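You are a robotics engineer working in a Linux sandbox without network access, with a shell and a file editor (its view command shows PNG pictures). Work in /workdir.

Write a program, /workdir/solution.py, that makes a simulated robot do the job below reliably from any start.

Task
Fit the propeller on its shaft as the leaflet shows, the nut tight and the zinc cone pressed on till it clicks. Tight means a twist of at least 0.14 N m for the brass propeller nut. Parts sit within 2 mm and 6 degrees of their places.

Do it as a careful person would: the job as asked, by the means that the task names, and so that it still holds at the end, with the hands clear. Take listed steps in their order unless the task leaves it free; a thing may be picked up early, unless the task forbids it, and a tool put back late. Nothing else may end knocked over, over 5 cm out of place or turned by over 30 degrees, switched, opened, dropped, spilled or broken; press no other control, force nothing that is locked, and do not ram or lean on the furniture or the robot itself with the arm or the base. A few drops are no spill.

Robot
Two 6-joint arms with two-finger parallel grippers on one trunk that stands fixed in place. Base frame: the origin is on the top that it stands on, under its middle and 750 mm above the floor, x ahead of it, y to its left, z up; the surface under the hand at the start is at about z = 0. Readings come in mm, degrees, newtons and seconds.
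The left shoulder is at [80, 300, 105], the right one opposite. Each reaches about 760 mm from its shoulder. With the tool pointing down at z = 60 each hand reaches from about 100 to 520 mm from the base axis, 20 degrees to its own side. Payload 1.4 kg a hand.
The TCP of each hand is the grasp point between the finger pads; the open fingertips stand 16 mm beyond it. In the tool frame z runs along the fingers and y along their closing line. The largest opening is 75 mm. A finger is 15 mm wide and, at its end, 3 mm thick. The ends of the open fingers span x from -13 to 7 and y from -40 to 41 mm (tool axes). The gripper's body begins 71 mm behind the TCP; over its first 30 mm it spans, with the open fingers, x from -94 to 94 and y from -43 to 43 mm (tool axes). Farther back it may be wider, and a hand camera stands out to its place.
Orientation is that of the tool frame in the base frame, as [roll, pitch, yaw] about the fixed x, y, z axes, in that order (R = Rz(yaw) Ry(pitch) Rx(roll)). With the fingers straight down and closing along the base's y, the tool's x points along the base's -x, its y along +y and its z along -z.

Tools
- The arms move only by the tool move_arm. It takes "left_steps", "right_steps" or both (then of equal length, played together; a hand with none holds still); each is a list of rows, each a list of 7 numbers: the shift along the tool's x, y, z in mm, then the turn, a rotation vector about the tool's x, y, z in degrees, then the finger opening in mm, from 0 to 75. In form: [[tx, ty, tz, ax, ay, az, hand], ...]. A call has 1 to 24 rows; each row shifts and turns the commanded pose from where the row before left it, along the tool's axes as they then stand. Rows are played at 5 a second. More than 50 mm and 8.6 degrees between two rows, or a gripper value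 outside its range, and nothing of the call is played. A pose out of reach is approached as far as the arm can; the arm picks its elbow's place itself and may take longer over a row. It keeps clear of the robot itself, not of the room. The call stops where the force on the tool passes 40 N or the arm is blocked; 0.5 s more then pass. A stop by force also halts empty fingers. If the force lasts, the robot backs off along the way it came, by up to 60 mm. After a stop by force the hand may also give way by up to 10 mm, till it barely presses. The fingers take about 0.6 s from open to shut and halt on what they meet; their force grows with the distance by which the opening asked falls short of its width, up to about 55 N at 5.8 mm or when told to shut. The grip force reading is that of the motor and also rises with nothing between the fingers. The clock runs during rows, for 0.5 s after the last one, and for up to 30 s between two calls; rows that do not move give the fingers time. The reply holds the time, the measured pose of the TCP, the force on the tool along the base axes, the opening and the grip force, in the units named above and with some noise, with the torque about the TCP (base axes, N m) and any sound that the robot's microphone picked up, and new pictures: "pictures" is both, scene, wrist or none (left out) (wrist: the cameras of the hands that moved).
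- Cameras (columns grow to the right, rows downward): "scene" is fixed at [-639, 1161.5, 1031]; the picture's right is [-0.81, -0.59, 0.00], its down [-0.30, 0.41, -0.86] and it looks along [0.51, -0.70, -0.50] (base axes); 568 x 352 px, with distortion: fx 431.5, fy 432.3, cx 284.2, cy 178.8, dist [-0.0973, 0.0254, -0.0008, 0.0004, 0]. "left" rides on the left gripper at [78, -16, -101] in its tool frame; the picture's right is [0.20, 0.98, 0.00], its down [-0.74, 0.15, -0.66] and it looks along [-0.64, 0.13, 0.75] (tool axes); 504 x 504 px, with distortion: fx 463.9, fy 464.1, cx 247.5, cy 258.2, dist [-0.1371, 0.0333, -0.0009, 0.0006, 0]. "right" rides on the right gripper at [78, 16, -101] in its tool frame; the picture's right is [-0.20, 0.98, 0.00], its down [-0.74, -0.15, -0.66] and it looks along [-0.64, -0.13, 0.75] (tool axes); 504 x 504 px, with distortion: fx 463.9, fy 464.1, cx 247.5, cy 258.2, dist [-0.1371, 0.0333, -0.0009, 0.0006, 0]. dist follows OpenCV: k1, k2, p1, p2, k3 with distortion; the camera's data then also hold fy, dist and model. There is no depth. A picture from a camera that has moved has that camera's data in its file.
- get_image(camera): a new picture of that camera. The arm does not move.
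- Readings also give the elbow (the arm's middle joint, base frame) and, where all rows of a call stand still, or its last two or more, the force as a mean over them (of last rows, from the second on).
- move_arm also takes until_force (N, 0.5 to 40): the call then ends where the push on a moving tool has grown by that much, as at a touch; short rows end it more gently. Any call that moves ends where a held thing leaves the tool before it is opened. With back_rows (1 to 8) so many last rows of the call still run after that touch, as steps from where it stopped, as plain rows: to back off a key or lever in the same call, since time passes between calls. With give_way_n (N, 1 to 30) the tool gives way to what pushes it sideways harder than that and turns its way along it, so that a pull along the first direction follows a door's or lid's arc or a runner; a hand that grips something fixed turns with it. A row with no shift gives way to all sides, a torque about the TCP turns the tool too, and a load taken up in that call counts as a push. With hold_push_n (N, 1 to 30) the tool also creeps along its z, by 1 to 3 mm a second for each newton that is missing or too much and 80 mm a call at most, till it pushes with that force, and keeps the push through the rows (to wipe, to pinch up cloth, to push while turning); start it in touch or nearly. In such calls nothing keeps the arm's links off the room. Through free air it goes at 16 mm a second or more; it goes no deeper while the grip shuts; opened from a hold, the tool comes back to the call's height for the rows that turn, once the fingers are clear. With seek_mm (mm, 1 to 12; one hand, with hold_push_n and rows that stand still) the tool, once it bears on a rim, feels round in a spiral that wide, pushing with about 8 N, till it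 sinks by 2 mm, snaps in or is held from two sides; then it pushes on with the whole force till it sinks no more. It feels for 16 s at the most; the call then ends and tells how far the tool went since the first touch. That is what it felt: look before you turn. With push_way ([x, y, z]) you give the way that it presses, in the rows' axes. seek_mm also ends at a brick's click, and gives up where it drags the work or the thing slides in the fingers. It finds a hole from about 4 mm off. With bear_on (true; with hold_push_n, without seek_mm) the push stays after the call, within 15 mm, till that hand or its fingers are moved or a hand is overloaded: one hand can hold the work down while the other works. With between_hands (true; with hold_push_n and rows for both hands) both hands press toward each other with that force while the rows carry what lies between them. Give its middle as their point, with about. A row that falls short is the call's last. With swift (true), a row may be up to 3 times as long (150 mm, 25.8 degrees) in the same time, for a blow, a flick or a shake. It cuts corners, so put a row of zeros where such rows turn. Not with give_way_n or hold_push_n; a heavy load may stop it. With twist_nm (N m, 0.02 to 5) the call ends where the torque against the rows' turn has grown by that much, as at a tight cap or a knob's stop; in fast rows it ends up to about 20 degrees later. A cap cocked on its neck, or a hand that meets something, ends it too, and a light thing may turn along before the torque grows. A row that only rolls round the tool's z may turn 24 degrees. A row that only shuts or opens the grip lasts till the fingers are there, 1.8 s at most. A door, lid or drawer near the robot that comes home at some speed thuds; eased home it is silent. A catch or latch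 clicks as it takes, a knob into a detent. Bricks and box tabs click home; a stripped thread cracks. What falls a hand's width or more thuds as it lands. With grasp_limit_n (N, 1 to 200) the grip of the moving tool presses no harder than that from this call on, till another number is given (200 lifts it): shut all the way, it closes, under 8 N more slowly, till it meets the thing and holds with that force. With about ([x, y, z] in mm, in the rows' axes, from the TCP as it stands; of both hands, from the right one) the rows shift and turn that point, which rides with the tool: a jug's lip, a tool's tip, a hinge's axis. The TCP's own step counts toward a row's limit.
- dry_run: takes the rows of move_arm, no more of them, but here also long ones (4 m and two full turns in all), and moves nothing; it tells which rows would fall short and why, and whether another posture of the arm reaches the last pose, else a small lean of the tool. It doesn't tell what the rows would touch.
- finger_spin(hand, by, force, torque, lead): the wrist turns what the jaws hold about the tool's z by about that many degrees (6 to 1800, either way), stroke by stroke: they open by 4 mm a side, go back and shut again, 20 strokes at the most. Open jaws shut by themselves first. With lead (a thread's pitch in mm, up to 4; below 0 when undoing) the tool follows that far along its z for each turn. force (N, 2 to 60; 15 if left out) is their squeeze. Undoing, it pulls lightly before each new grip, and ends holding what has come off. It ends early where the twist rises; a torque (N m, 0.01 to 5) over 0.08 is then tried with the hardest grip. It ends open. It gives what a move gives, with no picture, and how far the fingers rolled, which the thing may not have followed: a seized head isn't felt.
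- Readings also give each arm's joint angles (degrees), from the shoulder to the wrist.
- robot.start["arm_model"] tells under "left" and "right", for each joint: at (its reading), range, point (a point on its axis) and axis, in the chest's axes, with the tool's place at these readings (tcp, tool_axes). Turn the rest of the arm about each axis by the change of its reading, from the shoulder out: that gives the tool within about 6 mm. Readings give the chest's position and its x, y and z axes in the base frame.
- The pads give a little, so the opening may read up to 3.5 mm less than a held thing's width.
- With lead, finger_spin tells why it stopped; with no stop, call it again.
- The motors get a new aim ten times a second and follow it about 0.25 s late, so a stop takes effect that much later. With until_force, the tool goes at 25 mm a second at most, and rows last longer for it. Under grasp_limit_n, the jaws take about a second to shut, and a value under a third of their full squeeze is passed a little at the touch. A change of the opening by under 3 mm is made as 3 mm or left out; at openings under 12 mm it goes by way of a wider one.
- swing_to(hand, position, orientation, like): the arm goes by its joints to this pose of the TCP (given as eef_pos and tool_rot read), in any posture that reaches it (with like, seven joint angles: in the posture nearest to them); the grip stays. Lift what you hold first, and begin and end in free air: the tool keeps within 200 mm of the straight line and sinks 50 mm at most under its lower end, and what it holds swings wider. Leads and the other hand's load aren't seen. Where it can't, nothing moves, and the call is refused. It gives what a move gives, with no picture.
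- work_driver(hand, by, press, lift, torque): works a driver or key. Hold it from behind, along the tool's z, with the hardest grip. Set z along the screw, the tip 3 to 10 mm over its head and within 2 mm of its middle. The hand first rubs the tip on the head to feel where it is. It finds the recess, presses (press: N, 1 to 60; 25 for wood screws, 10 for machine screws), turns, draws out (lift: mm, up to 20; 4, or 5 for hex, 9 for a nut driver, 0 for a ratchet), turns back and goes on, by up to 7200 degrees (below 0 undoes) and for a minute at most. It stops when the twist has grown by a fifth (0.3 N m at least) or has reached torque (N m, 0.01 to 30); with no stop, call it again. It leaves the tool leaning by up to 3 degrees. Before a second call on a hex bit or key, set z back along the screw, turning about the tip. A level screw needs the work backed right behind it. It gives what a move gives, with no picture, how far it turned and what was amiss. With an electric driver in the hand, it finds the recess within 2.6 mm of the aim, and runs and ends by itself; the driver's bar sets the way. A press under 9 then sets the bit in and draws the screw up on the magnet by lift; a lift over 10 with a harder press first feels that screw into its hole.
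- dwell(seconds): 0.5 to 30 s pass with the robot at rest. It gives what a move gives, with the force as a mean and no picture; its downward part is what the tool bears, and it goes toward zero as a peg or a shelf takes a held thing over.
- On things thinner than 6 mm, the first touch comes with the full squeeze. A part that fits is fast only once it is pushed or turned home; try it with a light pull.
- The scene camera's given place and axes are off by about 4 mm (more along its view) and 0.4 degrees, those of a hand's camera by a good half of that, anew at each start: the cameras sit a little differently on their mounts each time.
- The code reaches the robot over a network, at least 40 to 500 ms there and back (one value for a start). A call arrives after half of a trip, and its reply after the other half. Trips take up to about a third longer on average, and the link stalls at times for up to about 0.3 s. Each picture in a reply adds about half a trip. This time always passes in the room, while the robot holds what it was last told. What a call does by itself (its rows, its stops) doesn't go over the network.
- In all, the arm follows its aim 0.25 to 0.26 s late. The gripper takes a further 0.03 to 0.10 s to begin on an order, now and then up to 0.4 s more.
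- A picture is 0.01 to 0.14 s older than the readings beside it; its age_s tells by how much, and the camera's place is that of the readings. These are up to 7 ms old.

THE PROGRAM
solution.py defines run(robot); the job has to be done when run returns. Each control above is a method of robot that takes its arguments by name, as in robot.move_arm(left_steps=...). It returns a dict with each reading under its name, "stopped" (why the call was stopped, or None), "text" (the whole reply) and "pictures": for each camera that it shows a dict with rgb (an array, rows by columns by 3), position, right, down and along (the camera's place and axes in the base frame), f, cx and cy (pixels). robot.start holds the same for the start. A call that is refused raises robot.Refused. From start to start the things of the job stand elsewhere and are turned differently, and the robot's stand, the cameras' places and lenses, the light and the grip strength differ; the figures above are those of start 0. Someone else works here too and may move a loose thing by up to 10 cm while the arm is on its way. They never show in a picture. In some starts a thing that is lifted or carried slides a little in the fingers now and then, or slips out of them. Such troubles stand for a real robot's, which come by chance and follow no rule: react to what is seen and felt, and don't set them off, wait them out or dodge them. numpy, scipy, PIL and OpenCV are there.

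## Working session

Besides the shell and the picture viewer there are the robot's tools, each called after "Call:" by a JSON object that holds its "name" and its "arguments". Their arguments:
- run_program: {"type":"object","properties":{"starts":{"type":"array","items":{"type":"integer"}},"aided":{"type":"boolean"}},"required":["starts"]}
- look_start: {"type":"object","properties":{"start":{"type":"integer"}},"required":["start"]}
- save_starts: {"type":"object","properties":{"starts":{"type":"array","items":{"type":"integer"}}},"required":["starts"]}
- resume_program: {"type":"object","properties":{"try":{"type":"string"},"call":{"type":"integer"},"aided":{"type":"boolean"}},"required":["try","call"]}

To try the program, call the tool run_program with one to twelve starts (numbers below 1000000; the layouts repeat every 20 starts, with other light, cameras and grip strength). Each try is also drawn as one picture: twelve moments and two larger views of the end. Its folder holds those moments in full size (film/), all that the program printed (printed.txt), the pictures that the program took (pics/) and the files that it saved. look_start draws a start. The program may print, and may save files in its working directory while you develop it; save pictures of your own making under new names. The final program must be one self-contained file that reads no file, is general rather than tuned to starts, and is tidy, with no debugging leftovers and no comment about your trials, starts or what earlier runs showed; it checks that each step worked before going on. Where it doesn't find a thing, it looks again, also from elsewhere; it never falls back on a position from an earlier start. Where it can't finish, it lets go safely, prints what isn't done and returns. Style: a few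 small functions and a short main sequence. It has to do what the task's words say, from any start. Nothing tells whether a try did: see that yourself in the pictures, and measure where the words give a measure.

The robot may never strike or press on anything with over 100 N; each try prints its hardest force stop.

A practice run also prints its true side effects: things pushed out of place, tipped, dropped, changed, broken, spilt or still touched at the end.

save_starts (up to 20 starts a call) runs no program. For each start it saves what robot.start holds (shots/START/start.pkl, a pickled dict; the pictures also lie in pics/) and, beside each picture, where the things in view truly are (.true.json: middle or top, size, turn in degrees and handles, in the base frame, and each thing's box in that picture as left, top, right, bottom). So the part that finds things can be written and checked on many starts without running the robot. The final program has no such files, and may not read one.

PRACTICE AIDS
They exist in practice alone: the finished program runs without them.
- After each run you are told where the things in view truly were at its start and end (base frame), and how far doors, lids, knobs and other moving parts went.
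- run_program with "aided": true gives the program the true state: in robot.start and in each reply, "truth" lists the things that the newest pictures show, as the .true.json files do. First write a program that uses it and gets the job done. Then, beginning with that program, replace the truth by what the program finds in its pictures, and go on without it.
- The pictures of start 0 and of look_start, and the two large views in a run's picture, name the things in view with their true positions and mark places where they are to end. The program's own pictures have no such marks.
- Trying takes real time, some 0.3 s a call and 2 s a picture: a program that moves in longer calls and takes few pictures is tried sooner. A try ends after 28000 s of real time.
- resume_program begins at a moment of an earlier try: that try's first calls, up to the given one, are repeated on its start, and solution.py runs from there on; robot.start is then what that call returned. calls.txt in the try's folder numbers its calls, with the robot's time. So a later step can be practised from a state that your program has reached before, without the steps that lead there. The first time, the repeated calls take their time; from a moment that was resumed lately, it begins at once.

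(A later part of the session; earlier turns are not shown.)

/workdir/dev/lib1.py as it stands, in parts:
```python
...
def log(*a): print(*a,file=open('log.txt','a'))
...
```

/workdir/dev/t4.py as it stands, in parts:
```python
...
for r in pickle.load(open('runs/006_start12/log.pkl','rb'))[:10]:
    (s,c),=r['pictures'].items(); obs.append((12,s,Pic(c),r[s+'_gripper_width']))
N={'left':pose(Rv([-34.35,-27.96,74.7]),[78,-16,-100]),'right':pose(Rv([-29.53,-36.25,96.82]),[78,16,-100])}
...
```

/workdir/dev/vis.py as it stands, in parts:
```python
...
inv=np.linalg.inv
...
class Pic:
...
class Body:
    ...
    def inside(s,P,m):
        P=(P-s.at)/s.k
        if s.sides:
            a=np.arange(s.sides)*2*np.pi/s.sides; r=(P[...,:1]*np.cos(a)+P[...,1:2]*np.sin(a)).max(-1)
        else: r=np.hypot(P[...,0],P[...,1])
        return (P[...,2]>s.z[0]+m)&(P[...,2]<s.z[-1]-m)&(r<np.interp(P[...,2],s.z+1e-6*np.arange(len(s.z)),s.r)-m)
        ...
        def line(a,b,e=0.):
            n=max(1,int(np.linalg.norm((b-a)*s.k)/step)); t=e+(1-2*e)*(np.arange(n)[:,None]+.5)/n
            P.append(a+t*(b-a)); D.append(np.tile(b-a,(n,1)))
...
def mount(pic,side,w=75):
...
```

```bash
mkdir -p /workdir/src; cd /workdir/src; cat > a_geom.py <<'E'
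"""Fits the propeller: washer, propeller, sleeve, spacer, lock washer, nut and cone, in that order.

Lengths are in mm, angles in degrees; a pose is a 4 x 4 matrix in the base frame.
"""
import cv2
import numpy as np
from numpy.linalg import inv, norm
from scipy.optimize import least_squares
from scipy.spatial.transform import Rotation

RANDOM = np.random.default_rng(1)


class Trouble(Exception):
    """A step did not work."""


# ---------------------------------------------------------------- poses

def pose(shift=(0, 0, 0), turn=(0, 0, 0)):
    """Pose (or array of poses) from a shift and a rotation vector."""
    shift, turn = np.broadcast_arrays(np.asarray(shift, float), np.asarray(turn, float))
    T = np.zeros(shift.shape[:-1] + (4, 4))
    R = Rotation.from_rotvec(np.radians(turn).reshape(-1, 3)).as_matrix()
    T[..., :3, :3] = R.reshape(T.shape[:-2] + (3, 3))
    T[..., :3, 3], T[..., 3, 3] = shift, 1
    return T


def spin(axis, angle):
    return pose(turn=np.multiply.outer(angle, np.eye(3)["xyz".index(axis)]))


def up(height):
    return pose(np.multiply.outer(height, [0, 0, 1]))


def parts_of(T):
    """Shift and rotation vector of a pose, as six numbers."""
    turn = Rotation.from_matrix(T[..., :3, :3].reshape(-1, 3, 3)).as_rotvec(degrees=True)
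    return np.concatenate([T[..., :3, 3], turn.reshape(T.shape[:-2] + (3,))], -1)


def apply(T, points):
    return np.asarray(points, float) @ np.swapaxes(T[..., :3, :3], -1, -2) + T[..., None, :3, 3]


def unit(v):
    return v / (norm(v, axis=-1, keepdims=True) + 1e-12)


def tilt_of(T):
    return np.degrees(np.arccos(np.clip(T[..., 2, 2], -1, 1)))


def grid(*axes):
    return np.stack(np.meshgrid(*axes, indexing="ij"), -1).reshape(-1, len(axes)).astype(float)


def circle(radius, height=0, count=12):
    a = np.arange(count) * 2 * np.pi / count
    return np.c_[radius * np.cos(a), radius * np.sin(a), np.full(count, height)]


def along(corners, step):
    """Points about `step` apart on a broken line, and the line's direction at each."""
    corners = np.asarray(corners, float)
    legs = np.diff(corners, axis=0)
    ends = np.r_[0, np.cumsum(norm(legs, axis=1))]
    count = max(1, round(ends[-1] / step))
    s = (np.arange(count) + .5) * ends[-1] / count
    leg = np.searchsorted(ends, s) - 1
    return corners[leg] + unit(legs)[leg] * (s - ends[leg])[:, None], unit(legs)[leg]


# ---------------------------------------------------------------- shapes

class Body:
    """A round or many-sided solid (or hole) about z, given by (height, radius) pairs."""

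    def __init__(self, profile, sides=0, hole=False, at=(0, 0), longer=0, step=1.5):
        profile = np.array(profile, float)
        self.z, self.r = profile.T
        self.sides, self.hole, self.longer, self.at = sides, hole, longer, np.array([*at, 0.])
        self.wall, self.wall_way = along(profile, step)
        slopes = np.arctan2(np.diff(self.r), np.diff(self.z))
        sharp = np.abs(np.diff(np.r_[np.pi / 2, slopes, -np.pi / 2])) > .45
        lines = [self.loop(z, r) for z, r in profile[sharp] if r > 2]
        if sides:
            lines += list(np.stack([self.loop(z, r)[1:] for z, r in profile], 1))
        self.creases = [along(line, step) for line in lines]

    def loop(self, z, r):
        count = self.sides or 72
        a = (np.arange(count + 1) + .5) * 2 * np.pi / count
        r = r / np.cos(np.pi / count)
        return self.at + np.c_[r * np.cos(a), r * np.sin(a) + self.longer * np.sign(np.sin(a)), 0 * a + z]

    def gap(self, points):
        """About how far the points lie outside; below zero inside."""
        x, y = np.abs(points[..., 0] - self.at[0]), np.abs(points[..., 1] - self.at[1])
        z = points[..., 2]
        if self.sides == 4:
            r = np.maximum(x, y - self.longer)
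        else:
            r = np.maximum(x, .5 * x + .866 * y) if self.sides else np.sqrt(x * x + y * y)
        return np.maximum(r - np.interp(z, self.z, self.r), np.maximum(self.z[0] - z, z - self.z[-1]))

    def edges(self, eye):
        """Points and directions of the creases and of the outline as seen from `eye`."""
        if self.sides or self.hole:
            return self.creases
        (z, r), (dz, dr), e = self.wall.T, self.wall_way.T, eye - self.at
        c = (r + dr / dz * (e[2] - z)) / np.hypot(e[0], e[1])
        z, r, dz, dr, c = (v[np.abs(c) < 1] for v in (z, r, dz, dr, c))
        found = list(self.creases)
        for side in (1, -1):
            a = np.arctan2(e[1], e[0]) + side * np.arccos(c)
            points = np.c_[r * np.cos(a), r * np.sin(a), z]
            normal = np.c_[dz * np.cos(a), dz * np.sin(a), -dr]
            found.append((points + self.at, unit(np.cross(normal, e - points))))
        return found


def gap_to(model, points):
    gap = np.inf
    for body in model:
        gap = np.maximum(gap, -body.gap(points)) if body.hole else np.minimum(gap, body.gap(points))
    return gap


def outline(model, eye):
    """The edges of a model that can be seen from `eye`, a point in the model's frame."""
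    points, ways = (np.vstack(v) for v in zip(*[edge for body in model for edge in body.edges(eye)]))
    sight = points[:, None] + unit(eye - points)[:, None] * np.geomspace(.7, np.ptp(points), 36)[:, None]
    seen = gap_to(model, sight).min(1) > -.2
    return points[seen], ways[seen]


def ring(outer, height, inner, chamfer):
    bore = [(0, inner + chamfer), (chamfer, inner), (height - chamfer, inner), (height, inner + chamfer)]
    return [Body([(0, outer), (height, outer)]), Body(bore, hole=True)]


SHAFT = [Body([(47.9, 8), (124, 8), (127.3, 5.9), (158.3, 5.9), (160, 5)])]
STAND = [Body([(0, 80), (12.1, 80)], 4, longer=-10, step=4),
         Body([(12.1, 40.7), (18.1, 40.7), (22.1, 33.3), (46.4, 29.7)], step=2.5),
         Body([(46.4, 12.2), (47.9, 12.2)]), *SHAFT,
         *[Body([(12.1, 8.8), (13.2, 8.8)], at=at, step=3) for at in grid([-63.2, 63.2], [-53, 53])]]
BOARD = [Body([(0, 130), (9, 130)], 4, longer=-10, step=4)]
LEAFLET = [Body([(-3, 141), (0, 141)], 4, longer=69, step=6)]
LEAFLET_FACE = pose([-48, 0, 132.5], [0, -70, 0])
E
cat > c_arm.py <<'E'


# ---------------------------------------------------------------- the arms

UPPER_ARM, FOREARM, WRIST = 264, 252.2, 74
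SHOULDER, ELBOW_BEND = (20, 105), 13.75
WRIST_TO_TCP = pose([44, 0, 166.3])
TCP_TO_PADS = pose([2.7, 0, -3.8])
LOWEST, HIGHEST = np.array([[-140, -80, 25, -85, -80, -113], [140, 112, 168, 85, 80, 113]])
OPEN = 75


def tool(place, yaw=0, pitch=0):
    """A hand at `place`, its fingers raised by `pitch` from straight down toward the direction `yaw`."""
    return pose(place) @ spin("z", yaw) @ spin("y", 180 - np.asarray(pitch))


def joints_of(T, base):
    """Joint angles for poses of the TCP; NaN where the arm is too short."""
    wrist = (T @ inv(WRIST_TO_TCP))[..., :3, 3] - base
    swing = np.arctan2(wrist[..., 1], wrist[..., 0])
    R = spin("z", -np.degrees(swing)) @ T
    slope = np.arctan2(R[..., 0, 2], R[..., 2, 2]) % (2 * np.pi)
    out = np.hypot(wrist[..., 0], wrist[..., 1]) - SHOULDER[0] - WRIST * np.sin(slope)
    high = wrist[..., 2] - SHOULDER[1] - WRIST * np.cos(slope)
    cos = (out ** 2 + high ** 2 - UPPER_ARM ** 2 - FOREARM ** 2) / (2 * UPPER_ARM * FOREARM)
    bend = np.arccos(np.where(np.abs(cos) <= 1, cos, np.nan))
    lean = np.arctan2(out, high) - np.arctan2(FOREARM * np.sin(bend), UPPER_ARM + FOREARM * np.cos(bend))
    bend = bend + np.radians(ELBOW_BEND)
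    side, roll = -np.arcsin(np.clip(R[..., 1, 2], -1, 1)), np.arctan2(R[..., 1, 0], R[..., 1, 1])
    return np.degrees(np.stack([swing, lean, bend, slope - lean - bend, side, roll], -1))


def links_of(q, base):
    """Frames of the elbow, the forearm's end and the TCP for joint angles."""
    q = np.moveaxis(q, -1, 0)
    shoulder = pose(base) @ spin("z", q[0]) @ pose([SHOULDER[0], 0, SHOULDER[1]])
    elbow = shoulder @ spin("y", q[1]) @ up(UPPER_ARM)
    end = elbow @ spin("y", q[2] - ELBOW_BEND) @ up(FOREARM)
    wrist = end @ spin("y", q[3] + ELBOW_BEND) @ up(WRIST)
    return elbow, end, wrist @ spin("x", q[4]) @ spin("z", q[5]) @ WRIST_TO_TCP


def rows_through(poses, opening):
    return [[*map(float, row), float(opening)] for row in parts_of(inv(poses[:-1]) @ poses[1:])]


class Arm:
    """One arm. Its poses are those of the real fingers: the readings, corrected by the joints' offsets."""

    def __init__(self, robot, side):
        self.robot, self.side, self.reply = robot, side, robot.start
        self.sign = 1 if side == "left" else -1
        self.base = np.array([60, 300 * self.sign, 0.])
        self.offsets, self.opening = np.zeros(6), OPEN
        self.mount = find_mount(robot.start["pictures"][side], self.sign)

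    def read(self, name):
        return np.array(self.reply[f"{self.side}_{name}"], float)

    def reading(self):
        turn = Rotation.from_euler("xyz", self.read("tool_rot"), degrees=True)
        return pose(self.read("eef_pos"), turn.as_rotvec(degrees=True))

    def joints(self, T):
        return joints_of(T @ inv(TCP_TO_PADS), self.base) - self.offsets

    def hand(self, q):
        return links_of(q + self.offsets, self.base)[2] @ TCP_TO_PADS

    def now(self):
        return joints_of(self.reading(), self.base)

    def pose(self):
        return self.hand(self.now())

    def spare(self, T):
        """Degrees left to the nearest joint limit; below zero out of reach."""
        q = self.joints(T)
        return np.nan_to_num(np.minimum(q - LOWEST, HIGHEST - q).min(-1), nan=-99)

    def play(self, rows, **options):
        for first in range(0, len(rows), 24):
            self.reply = self.robot.move_arm(**{self.side + "_steps": rows[first:first + 24]}, **options)
            if self.reply["stopped"]:
                return False
        return True

    def follow(self, path, speed=35, **options):
        """Moves along joint angles, `speed` mm a row at most. False if something stopped it."""
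        path = np.vstack([self.now(), path])
        steps = parts_of(inv(self.hand(path[:-1])) @ self.hand(path[1:]))
        length = np.r_[0, np.cumsum(np.maximum(norm(steps[:, :3], axis=1) / speed, norm(steps[:, 3:], axis=1) / 7))]
        at = np.linspace(0, length[-1], int(length[-1]) + 2)
        path = np.stack([np.interp(at, length, q) for q in path.T], 1)
        return self.play(rows_through(links_of(path, self.base)[2], self.opening), **options)

    def slide(self, T, speed=20, **options):
        """Moves the fingers in a straight line."""
        here = self.pose()
        way = parts_of(inv(here) @ T) * np.linspace(0, 1, 9)[1:, None]
        path = self.joints(here @ pose(way[:, :3], way[:, 3:]))
        if np.isnan(path).any():
            raise Trouble("a move is out of reach")
        return self.follow(path, speed, **options)

    def miss(self, T):
        error = parts_of(inv(self.pose()) @ T)
        return max(norm(error[:3]), norm(error[3:]))

    def settle(self, T, within=1., tries=3):
        for _ in range(tries):
            if self.miss(T) > within:
                self.slide(T)

    def fingers(self, opening, **options):
        self.opening = opening
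        self.play([[0, 0, 0, 0, 0, 0, float(opening)]], **options)
        return float(self.read("gripper_width"))

    def look(self):
        self.reply = self.robot.move_arm(**{self.side + "_steps": [[0, 0, 0, 0, 0, 0, float(self.opening)]]},
                                         pictures="wrist")
        return View(self.reply["pictures"][self.side], self)
E
cat > b_view.py <<'E'


# ---------------------------------------------------------------- pictures

# Sections of a finger in the tool frame: z, least x, greatest x, inner and outer y beyond half the opening.
FINGER = np.array([[16, -4.9, 6, 0, 2.76], [2.6, -17, 6, 0, 5.16], [-10.9, -29.5, 6, .86, 7.57],
                   [-19.5, -37.2, 6, 1.38, 11], [-47, -62, 6, 3.1, 22.6], [-60, -72, 6, 3.5, 24]])
MOUNTS = {1: pose([78, -16, -100], [-34.35, -27.96, 74.7]), -1: pose([78, 16, -100], [-29.53, -36.25, 96.82])}
BLIND_ROW = 430


def finger_corners(opening):
    """Corners by finger, section and corner."""
    z, far, near, inner, outer = FINGER.T
    corners = np.stack([np.c_[x, y + opening / 2, z] for x, y in
                        ((far, inner), (near, inner), (near, outer), (far, outer))], 1)
    return np.stack([corners, corners * [1, -1, 1]])


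def finger_edges(opening, step, sections=len(FINGER)):
    lines = []
    for finger in finger_corners(opening)[:, :sections]:
        lines += [*np.swapaxes(finger, 0, 1), finger[0, [0, 1, 2, 3, 0]]]
    return [np.vstack(v) for v in zip(*[along(line, step) for line in lines])]


class View:
    """A picture from a hand's camera."""

    def __init__(self, picture, arm=None):
        self.rgb, self.arm = picture["rgb"], arm
        self.K = np.array([[picture["f"], 0, picture["cx"]], [0, picture["fy"], picture["cy"]], [0, 0, 1]])
        self.dist = np.array(picture["dist"], float)
        smooth = cv2.GaussianBlur(np.sqrt(self.rgb.astype(np.float32) + 8) * 16, (0, 0), .8)
        self.slopes = [cv2.Sobel(smooth, -1, dx, 1 - dx, scale=1 / 8) for dx in (1, 0)]
        self.free = np.zeros(self.rgb.shape[:2], np.uint8)
        self.free[3:BLIND_ROW, 3:-3] = 1
        self.camera = np.eye(4)
        if arm:
            self.q = arm.now()
            self.camera = inv(arm.hand(self.q) @ arm.mount)
            fingers = self.finger_mask(float(arm.read("gripper_width")), arm.hand(self.q))
            self.free &= 1 - cv2.dilate(fingers, np.ones((7, 7)))

    def eye(self):
        return inv(self.camera)[:3, 3]

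    def pixel(self, points):
        p = apply(self.camera, points)
        depth = np.maximum(p[..., 2], 1)
        x, y = p[..., 0] / depth, p[..., 1] / depth
        k1, k2, p1, p2, _ = self.dist
        r2 = np.minimum(x * x + y * y, 1.5)
        scale = 1 + r2 * (k1 + r2 * k2) + 2 * (p1 * y + p2 * x)
        return np.stack([x * scale + p2 * r2, y * scale + p1 * r2], -1) * np.diag(self.K)[:2] + self.K[:2, 2]

    def ray(self, pixels):
        xy = cv2.undistortPoints(np.array(pixels, float).reshape(-1, 1, 2), self.K, self.dist)[:, 0]
        return unit(np.c_[xy, np.ones(len(xy))] @ self.camera[:3, :3])

    def on_level(self, pixels, height):
        rays = self.ray(pixels)
        return self.eye() + rays * (height - self.eye()[2]) / np.minimum(rays[:, 2:], -.01)

    def at(self, image, pixels):
        """Values of an image at pixels; zero where the view is blocked."""
        column, row = np.moveaxis(np.clip(np.round(pixels), 0, len(image) - 1).astype(int), -1, 0)
        return image[row, column] * self.free[row, column]

    def finger_mask(self, opening, hand):
        mask = np.zeros_like(self.free)
        for finger in finger_corners(opening):
            for section in range(len(finger) - 1):
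                cuts = np.linspace(finger[section], finger[section + 1], 4)
                for k in range(3):
                    pixels = self.pixel(apply(hand, cuts[k:k + 2].reshape(-1, 3)))
                    cv2.fillConvexPoly(mask, cv2.convexHull(np.int32(pixels * 16)), 1, 8, 4)
        return mask

    def edge(self, pixels, normals):
        """Contrast across the given normals."""
        where = pixels.astype(np.float32)
        gx, gy = (cv2.remap(g, where, None, cv2.INTER_CUBIC) for g in self.slopes)
        nx, ny = normals[..., :1], normals[..., 1:]
        contrast = norm(gx * nx + gy * ny, axis=-1) - norm(gx * ny - gy * nx, axis=-1)
        return np.maximum(contrast, 0) * self.at(self.free, pixels)

    def trace(self, T, points, ways):
        """Pixels of edge points, and the edges' normals in the picture."""
        pixels = self.pixel(apply(T, points))
        way = unit(self.pixel(apply(T, points + .2 * ways)) - pixels)
        return pixels, way[:, ::-1] * [-1, 1]

    def nearest_edges(self, pixels, normals, reach):
        """Distance along each normal to a nearby edge in the picture, and how clear that edge is."""
        offsets = np.arange(-reach - .5, reach + .6, .5)
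        g = self.edge(pixels[:, None] + offsets[:, None] * normals[:, None], normals[:, None])
        mid = g[:, 1:-1]
        merit = (mid >= g[:, :-2]) * (mid > g[:, 2:]) * mid / (mid + 6) * np.exp(-(offsets[1:-1] / reach) ** 2)
        i, j = np.arange(len(g)), merit.argmax(1)
        a, b, c = g[i, j], g[i, j + 1], g[i, j + 2]
        distance = offsets[j + 1] + np.clip(.25 * (a - c) / np.minimum(a - 2 * b + c, -1e-6), -.5, .5)
        return distance, (merit[i, j] > 0) * b * b / (b * b + 16)

    def outline(self, model, T):
        points, ways = outline(model, apply(inv(T), [self.eye()])[0])
        free = self.at(self.free, self.pixel(apply(T, points))) > 0
        return points[free], ways[free]


def align(view, edges, T, prior, sigma, reaches):
    """Draws edges onto those of the picture. Gives the pose, the share that matches and the information matrix."""
    (points, ways), weight = edges, np.diag(1 / np.array(sigma, float) ** 2)
    if len(points) < 12:
        return T, 0., weight
    for reach in reaches:
        pixels, normals = view.trace(T, points, ways)
        distance, clear = view.nearest_edges(pixels, normals, reach)
        moved = view.pixel(apply(T, points + .05 * np.eye(3)[:, None]))
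        slope = ((moved - pixels) * normals).sum(-1).T / .05
        J = np.c_[slope, np.radians(np.cross(points, slope))]
        back, step = parts_of(inv(T) @ prior), np.zeros(6)
        for scale in (1, .5, .25, .2):
            w = clear / (1 + ((distance - J @ step) / max(.5, reach * scale)) ** 2) ** 2
            info = J.T @ (J * w[:, None]) + weight
            step = np.linalg.solve(info, J.T @ (w * distance) + weight @ back)
        T = T @ pose(step[:3], step[3:])
    return T, float(np.mean(clear * np.exp(-(distance - J @ step) ** 2))), info


def fit(view, model, T, sigma, reaches=((8, 6, 4), (3, 2, 2))):
    prior = T
    for stage in reaches:
        T, score, info = align(view, view.outline(model, T), T, prior, sigma, stage)
    return T, score, info


def find_mount(picture, sign):
    """The camera's pose on the hand, from where the open fingers show."""
    view, hand = View(picture), inv(MOUNTS[sign])
    points, ways = finger_edges(OPEN, 1.2, sections=4)
    for reaches in ((16, 12, 8), (5, 3, 2, 2)):
        mask, (pixels, normals) = view.finger_mask(OPEN, hand), view.trace(hand, points, ways)
        rim = view.at(mask, pixels + 1.5 * normals) != view.at(mask, pixels - 1.5 * normals)
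        hand = align(view, (points[rim], ways[rim]), hand, inv(MOUNTS[sign]), (4, 4, 4, .2, .2, .2), reaches)[0]
    return inv(hand)
E
cd /workdir; cat > dev/core.py <<'E'
import glob,pickle,json,sys,time
for f in sorted(glob.glob('/workdir/src/[a-y]_*.py')): exec(compile(open(f).read(),f,'exec'))
np.set_printoptions(suppress=True,linewidth=200,precision=2)
class Fake:
    def __init__(s,st): s.start=pickle.load(open(f'/workdir/shots/{st%20}/start.pkl','rb')) if isinstance(st,int) else st
def truths(st):
    T={}
    for f in glob.glob(f'/workdir/shots/{st%20}/pics/*.true.json'):
        d=json.load(open(f)); d=d.get('things',d) if isinstance(d,dict) else d
        for t in d: T[t['name']]=t
    return T
def draw(view,model,T,im=None,col=(255,0,0),s=1):
    im=cv2.resize(view.rgb,None,fx=s,fy=s,interpolation=cv2.INTER_CUBIC) if im is None else im
    P,D=view.outline(model,T)
    for u in view.pixel(apply(T,P)): cv2.circle(im,tuple(np.int32(((u+.5)*s-.5)*16)),10,col,-1,cv2.LINE_AA,4)
    return im
def sheet(ims,cols,size=None,out='/workdir/pics/m.png'):
    ims=[cv2.resize(i,(size,size),interpolation=cv2.INTER_AREA) if size else i for i in ims]
    ims=[np.ascontiguousarray(i[::-1,::-1]) for i in ims]
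    for k,i in enumerate(ims): cv2.putText(i,str(k),(3,13),0,.45,(255,255,0),1)
    ims+=[0*ims[0]]*(-len(ims)%cols)
    cv2.imwrite(out,np.vstack([np.hstack(ims[k:k+cols]) for k in range(0,len(ims),cols)])[...,::-1])
E
python3 - <<'E'
exec(open('dev/core.py').read())
import vis if False else None
E
python3 - <<'E'
exec(open('/workdir/dev/core.py').read())
sys.path.insert(0,'dev'); import vis
for st in range(0,20,3):
    r=Fake(st)
    for s in ('left','right'):
        t=time.time(); a=Arm(r,s); M=vis.mount(vis.Pic(r.start['pictures'][s]),s)
        print(st,s,parts_of(inv(M)@a.mount),a.now()-np.array(r.start[s+'_joint angles'])[[0,1,3,4,5,6]]+[0,0,0,0,90,0],round(time.time()-t,2))
L=pickle.load(open('runs/005_start5/log.pkl','rb'))
for r in L[::5]:
    (s,c),=r['pictures'].items(); a=Arm(Fake(5),s); a.reply=r
    print(a.now(),a.now()-np.array(r[s+'_joint angles'])[[0,1,3,4,5,6]]+[0,0,0,0,90,0], np.abs(links_of(a.now(),a.base)[2]-a.reading()).max().round(4))
E
```

```text
0 left [ 0.05 -0.07  0.01 -0.02 -0.01 -0.  ] [-0.57 -0.03  0.03 -0.01  0.6  -0.97] 0.04
0 right [ 0.03 -0.04  0.02 -0.01 -0.01  0.  ] [-0.    0.09 -0.12  0.03  0.   -0.  ] 0.03
3 left [-0.03 -0.06  0.02 -0.02  0.01 -0.01] [-0.44  0.07 -0.1   0.12  0.4  -1.24] 0.03
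3 right [-0.05 -0.13  0.09 -0.02  0.01 -0.02] [ 0.03 -0.07  0.09 -0.03  0.    0.03] 0.03
6 left [ 0.01 -0.05  0.03 -0.02 -0.   -0.  ] [-0.59  0.06 -0.09  0.02  0.6  -0.79] 0.03
6 right [ 0.05 -0.09  0.02 -0.03 -0.02 -0.01] [ 0.03  0.04 -0.03 -0.01 -0.1  -0.07] 0.03
9 left [ 0.01 -0.12  0.01 -0.04 -0.   -0.01] [-0.44  0.07 -0.16  0.08  0.6  -0.94] 0.03
9 right [ 0.   -0.05  0.04  0.   -0.01 -0.02] [ 0.01 -0.04  0.02  0.02  0.    0.01] 0.03
12 left [ 0.   -0.08 -0.01 -0.04  0.    0.  ] [-0.54  0.06  0.01  0.02  0.6  -0.94] 0.03
12 right [-0.01 -0.12  0.03 -0.03  0.   -0.  ] [ 0.06  0.07 -0.13  0.06  0.    0.06] 0.03
15 left [-0.02 -0.14 -0.01 -0.06  0.01 -0.02] [-0.38  0.01 -0.06  0.05  0.8  -0.98] 0.03
15 right [ 0.01 -0.07  0.02 -0.02 -0.   -0.01] [ 0.05  0.05 -0.11  0.06  0.   -0.05] 0.03
18 left [ 0.02 -0.07  0.01 -0.02 -0.01 -0.01] [-0.39 -0.02  0.03 -0.11  0.6  -0.89] 0.03
18 right [-0.06 -0.06  0.06  0.01  0.02 -0.  ] [ 0.02 -0.06 -0.04 -0.   -0.    0.02] 0.03
[-49.95 -15.17 104.02  81.62   4.96  -0.24] [-99.95   0.03   0.02   0.02   9.86  -0.44] 0.0
[-32.45 -32.47 133.56  58.71  32.47  78.61] [-64.85   0.03  -0.04  -0.09  65.07 157.31] 0.0
[-44.55 -56.31 130.89  67.33   9.23  28.25] [-89.15   0.09  -0.01   0.03  18.43  56.45] 0.0
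[-15.31 -30.17 130.32  68.53  36.1   89.11] [-30.61   0.03   0.02  -0.07  72.2  178.31] 0.0
[ 47.48   6.81  81.36  81.61 -16.1  -84.34] [-0.02  0.01 -0.04  0.01  0.   -0.04] 0.0
[ 66.38  -4.43  96.4   67.94  -8.6  -14.94] [-0.02  0.07 -0.1   0.04  0.   -0.04] 0.0
[ 50.98   1.41 107.36  52.63 -21.45 -35.06] [-0.02  0.01 -0.04  0.03 -0.05 -0.06] 0.0
[87.9   0.31 98.11 64.21 17.4  55.96] [-0.1   0.01  0.01  0.01 -0.1  -0.04] 0.0  File "<stdin>", line 2
    import vis if False else None
               ^^
SyntaxError: invalid syntax
```

```bash
cd /workdir/src; cat > d_plan.py <<'E'


# ---------------------------------------------------------------- keeping clear

class Thing:
    """Something on the bench: how it looks, the room it takes, and its pose once that is known."""

    def __init__(self, name, model, colour=None, solid=None, T=None):
        self.name, self.model, self.colour, self.solid, self.T = name, model, colour, solid or model, T
        self.skin = np.vstack([body.loop(z, r)[1::1 if body.sides else 6] for body in self.solid
                               if not body.hole for z, r in zip(body.z, body.r)])


def hand_balls(arm, opening):
    """Centres and radii of balls that fill the hand, in the tool frame."""
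    corners = finger_corners(opening)
    cuts = np.concatenate([corners, (corners[:, 1:] + corners[:, :-1]) / 2], 1)
    groups = [(np.linspace(cuts[:, :, [0, 3]], cuts[:, :, [1, 2]], 4).reshape(-1, 3), 0),
              (grid(np.linspace(-92, 8, 7), np.linspace(-56, 56, 8), [-73]), 2),
              (grid([-78, -44, -10], [-42, 0, 42], [-90]), 18),
              (grid([-44], [0], [-120, -145]), 36), (grid([-44], [0], [-170]), 52),
              (apply(arm.mount, grid([-19, 0, 19], [-19, 0, 19], [-21, -2])), 3),
              (np.linspace(arm.mount[:3, 3] - [0, 0, 20], [-5, 0, -150], 5), 9)]
    return np.vstack([g[0] for g in groups]), np.concatenate([np.full(len(c), r) for c, r in groups])


def clearance(centres, radii, things):
    """Least gap between each set of balls and the table or the things; counted up to 30 mm."""
    radii = np.broadcast_to(radii, centres.shape[:-1])
    bottoms = centres[..., 2] - radii
    gaps = np.minimum(bottoms, 30)
    for thing in things:
        if thing.T is not None:
            low = bottoms < apply(thing.T, thing.skin)[:, 2].max() + 30
            gaps[low] = np.minimum(gaps[low], gap_to(thing.solid, apply(inv(thing.T), centres[low])) - radii[low])
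    return gaps.min(-1)


def room(arm, q, things, opening=None, load=None):
    """Clearance of the arm at joint angles q; `load` holds points of what it carries."""
    centres, radii = hand_balls(arm, arm.opening if opening is None else opening)
    if load is not None:
        centres, radii = np.vstack([centres, load]), np.r_[radii, np.zeros(len(load))]
    elbow, end, _ = links_of(q, arm.base)
    forearm = np.linspace(elbow[..., :3, 3], end[..., :3, 3], 5, axis=-2)
    return clearance(np.concatenate([apply(arm.hand(q), centres), forearm], -2), np.r_[radii, np.full(5, 42)], things)


def route(arm, goal, things, load=None):
    """A smooth path of joint angles to the goal that keeps clear of things."""
    ends = np.array([arm.now(), arm.joints(goal)])
    straight = np.linspace(*ends, 4)
    reach = norm(np.diff(apply(arm.hand(straight), [[0, 0, 0], [80, 0, -100]]), axis=0), axis=-1).sum(0).max()
    t = np.linspace(0, 1, int(reach / 16) + 6)[:, None]
    blend = np.c_[(1 - t) ** 3, 3 * t * (1 - t) ** 2, 3 * t * t * (1 - t), t ** 3]
    first, last = room(arm, ends, things, load=load)
    wanted = np.minimum(np.minimum(first + 60 * t, last + 60 * (1 - t)), 22)[:, 0] - 2
    tries, spread = straight[None], 26
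    for _ in range(12):
        lack = np.maximum(wanted - room(arm, blend @ tries, things, load=load), 0)
        best = (lack.max(1) + lack.mean(1) + .02 * norm(tries - straight, axis=(1, 2))).argmin()
        if lack[best].max() < 1:
            break
        noise = RANDOM.normal(size=(30, 4, 6)) * np.array([0, spread, spread, 0])[:, None]
        tries, spread = np.concatenate([tries[best][None], tries[best] + noise]), .88 * spread
        tries[:, 1:3] = np.clip(tries[:, 1:3], LOWEST, HIGHEST)
    else:
        best = 0
    if lack[(lack.max(1)).argmin()].max() > 10:
        raise Trouble(f"no free way for the {arm.side} hand")
    return blend @ tries[best]


def travel(arm, goal, things, load=None):
    return arm.follow(route(arm, goal, things, load))


def viewpoints(arm, target, things, distance, yaw=0, pitch=10, load=None):
    """Hand poses that show the target between the fingers, those nearest to the wish first."""
    wishes = grid(np.arange(-105, 106, 15), np.arange(-20, 46, 5), distance * np.array([.85, 1, 1.2, 1.45, 1.8]))
    bearing = np.degrees(np.arctan2(*(target - arm.base)[1::-1]))
    hands = tool([0, 0, 0], bearing + wishes[:, 0], wishes[:, 1])
    sight = wishes[:, 2:] * unit(np.array([0, -.12, 1]))
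    hands[:, :3, 3] = target - apply(hands @ arm.mount, sight[:, None])[:, 0]
    cost = np.abs(wishes[:, 0] - yaw) / 30 + np.abs(wishes[:, 1] - pitch) / 12 + 6 * np.abs(np.log(wishes[:, 2] / distance))
    hands = hands[np.argsort(cost)]
    hands = hands[arm.spare(hands) > 2][:150]
    return hands[room(arm, arm.joints(hands), things, load=load) > 22]
E
cd /workdir; cat > dev/rec.py <<'E'


# ---- development recorder
import pickle, time
def log(*a): print(*a, file=open('log.txt', 'a'))
np.set_printoptions(suppress=True, linewidth=200, precision=1)
class Rec:
    def __init__(s, robot):
        s.r = robot; s.start = robot.start; s.Refused = robot.Refused; s.n = 0; s.calls = [s.strip(robot.start)]; s.last = robot.start
    def strip(s, r):
        r = dict(r); r['pictures'] = {k: {a: b for a, b in v.items() if a != 'rgb'} for k, v in (r.get('pictures') or {}).items()}; return r
    def __getattr__(s, name):
        def f(**kw):
            r = getattr(s.r, name)(**kw); s.n += 1; s.last = r; s.calls.append(s.strip(r))
            side = 'left' if 'left_steps' in kw or kw.get('hand') == 'left' else 'right'
            rows = np.array(kw.get(side + '_steps', [[0] * 7]))
            if name != 'dry_run':
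                log(f'  #{s.n} t{r["t"]} {side[0]} n{len(rows)} d{rows[:, :6].sum(0)} w{rows[-1, 6]:.0f}', {k: v for k, v in kw.items() if 'steps' not in k}, '->', r[side + '_eef_pos'], 'F', r[side + '_contact_force'], 'M', r[side + '_ft_torque'], 'w', r[side + '_gripper_width'], 'g', r[side + '_grip_force'], r['stopped'] or '', r.get('sound') or '', '|'.join(l for l in r['text'].split('\n') if 'sound' in l or 'hear' in l))
            return r
        return f
    def save(s, **extra): pickle.dump(dict(calls=s.calls, **extra), open('log.pkl', 'wb'))
def truth(r, name):
    for t in r.get('truth', []):
        if name in t['name']: return t
E
cat > dev/x_survey.py <<'E'

def survey_poses(arm):
    out = []
    for swing, reach, height, pitch in ((-35, 185, 165, 0), (0, 185, 165, 0), (35, 185, 165, 0), (62, 175, 190, 8), (40, 150, 130, -14), (-15, 150, 130, -14)):
        a = -arm.sign * swing
        out.append(tool(arm.base + [reach * np.cos(np.radians(a)), reach * np.sin(np.radians(a)), height], a, pitch))
    return out
def run(robot):
    robot = Rec(robot)
    arms = [Arm(robot, s) for s in ('left', 'right')]
    fixed = [Thing('base', [Body([(0, 50), (150, 50)])], T=pose(a.base)) for a in arms] + [Thing('post', [Body([(0, 70), (400, 70)])], T=pose())]
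    for a in arms:
        P = survey_poses(a)
        a.slide(P[1], 35)
        for i in ((1, 2, 3, 0) if a.sign > 0 else (1, 0, 5, 4, 2, 3, 1)):
            log(i, a.spare(P[i]), room(a, a.joints(P[i]), fixed))
            a.follow([a.joints(P[i])]); a.look(); log('miss', parts_of(inv(P[i]) @ a.pose()))
    robot.save()
E
cat > build.sh <<'E'
#!/bin/bash
# usage: build.sh extra files
cd /workdir; cat src/[a-y]_*.py "$@" > solution.py; python3 -m py_compile solution.py && wc -l solution.py
E
chmod +x build.sh; ./build.sh dev/rec.py dev/x_survey.py; python3 - <<'E'
exec(open('/workdir/dev/core.py').read())
exec(open('/workdir/dev/x_survey.py').read())
arms=[Arm(Fake(0),s) for s in ('left','right')]
fixed = [Thing('base', [Body([(0, 50), (150, 50)])], T=pose(a.base)) for a in arms] + [Thing('post', [Body([(0, 70), (400, 70)])], T=pose())]
for a in arms:
    for T in survey_poses(a): print(a.joints(T),a.spare(T),room(a,a.joints(T),fixed),(T@a.mount)[:3,3])
E
```

```text
552 solution.py
[ 35.    -8.28 104.    84.29  -0.    -0.  ] 0.7148512485325114 30.0 [157.22 348.62 267.55]
[  0.    -8.28 104.    84.29  -0.     0.  ] 0.7148512485325114 30.0 [167.53 284.06 267.55]
[-35.    -8.28 104.    84.29   0.     0.  ] 0.7148512485325114 30.0 [138.94 225.27 267.55]
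[-62.   -16.13 103.27  84.86  -0.    -0.  ] 0.14041942643888206 30.0 [ 85.37 218.34 280.77]
[-40.    -4.1  112.43  85.67  -0.     0.  ] -0.6678600137688164 30.0 [126.08 223.74 248.24]
[ 15.    -4.1  112.43  85.67  -0.     0.  ] -0.6678600137688164 30.0 [160.37 310.39 248.24]
[-35.    -8.28 104.    84.29   0.     0.  ] 0.7148512485325114 30.0 [ 155.73 -345.8   266.65]
[  0.    -8.28 104.    84.29  -0.     0.  ] 0.7148512485325114 30.0 [ 164.69 -282.61  266.65]
[ 35.    -8.28 104.    84.29  -0.    -0.  ] 0.7148512485325114 30.0 [ 135.78 -225.71  266.65]
[ 62.   -16.13 103.27  84.86   0.     0.  ] 0.14041942643888206 30.0 [  82.82 -220.03  279.48]
[ 40.    -4.1  112.43  85.67   0.    -0.  ] -0.6678600137688164 30.0 [ 122.87 -224.55  248.06]
[-15.    -4.1  112.43  85.67   0.    -0.  ] -0.6678600137688164 30.0 [ 157.87 -308.22  248.06]
```

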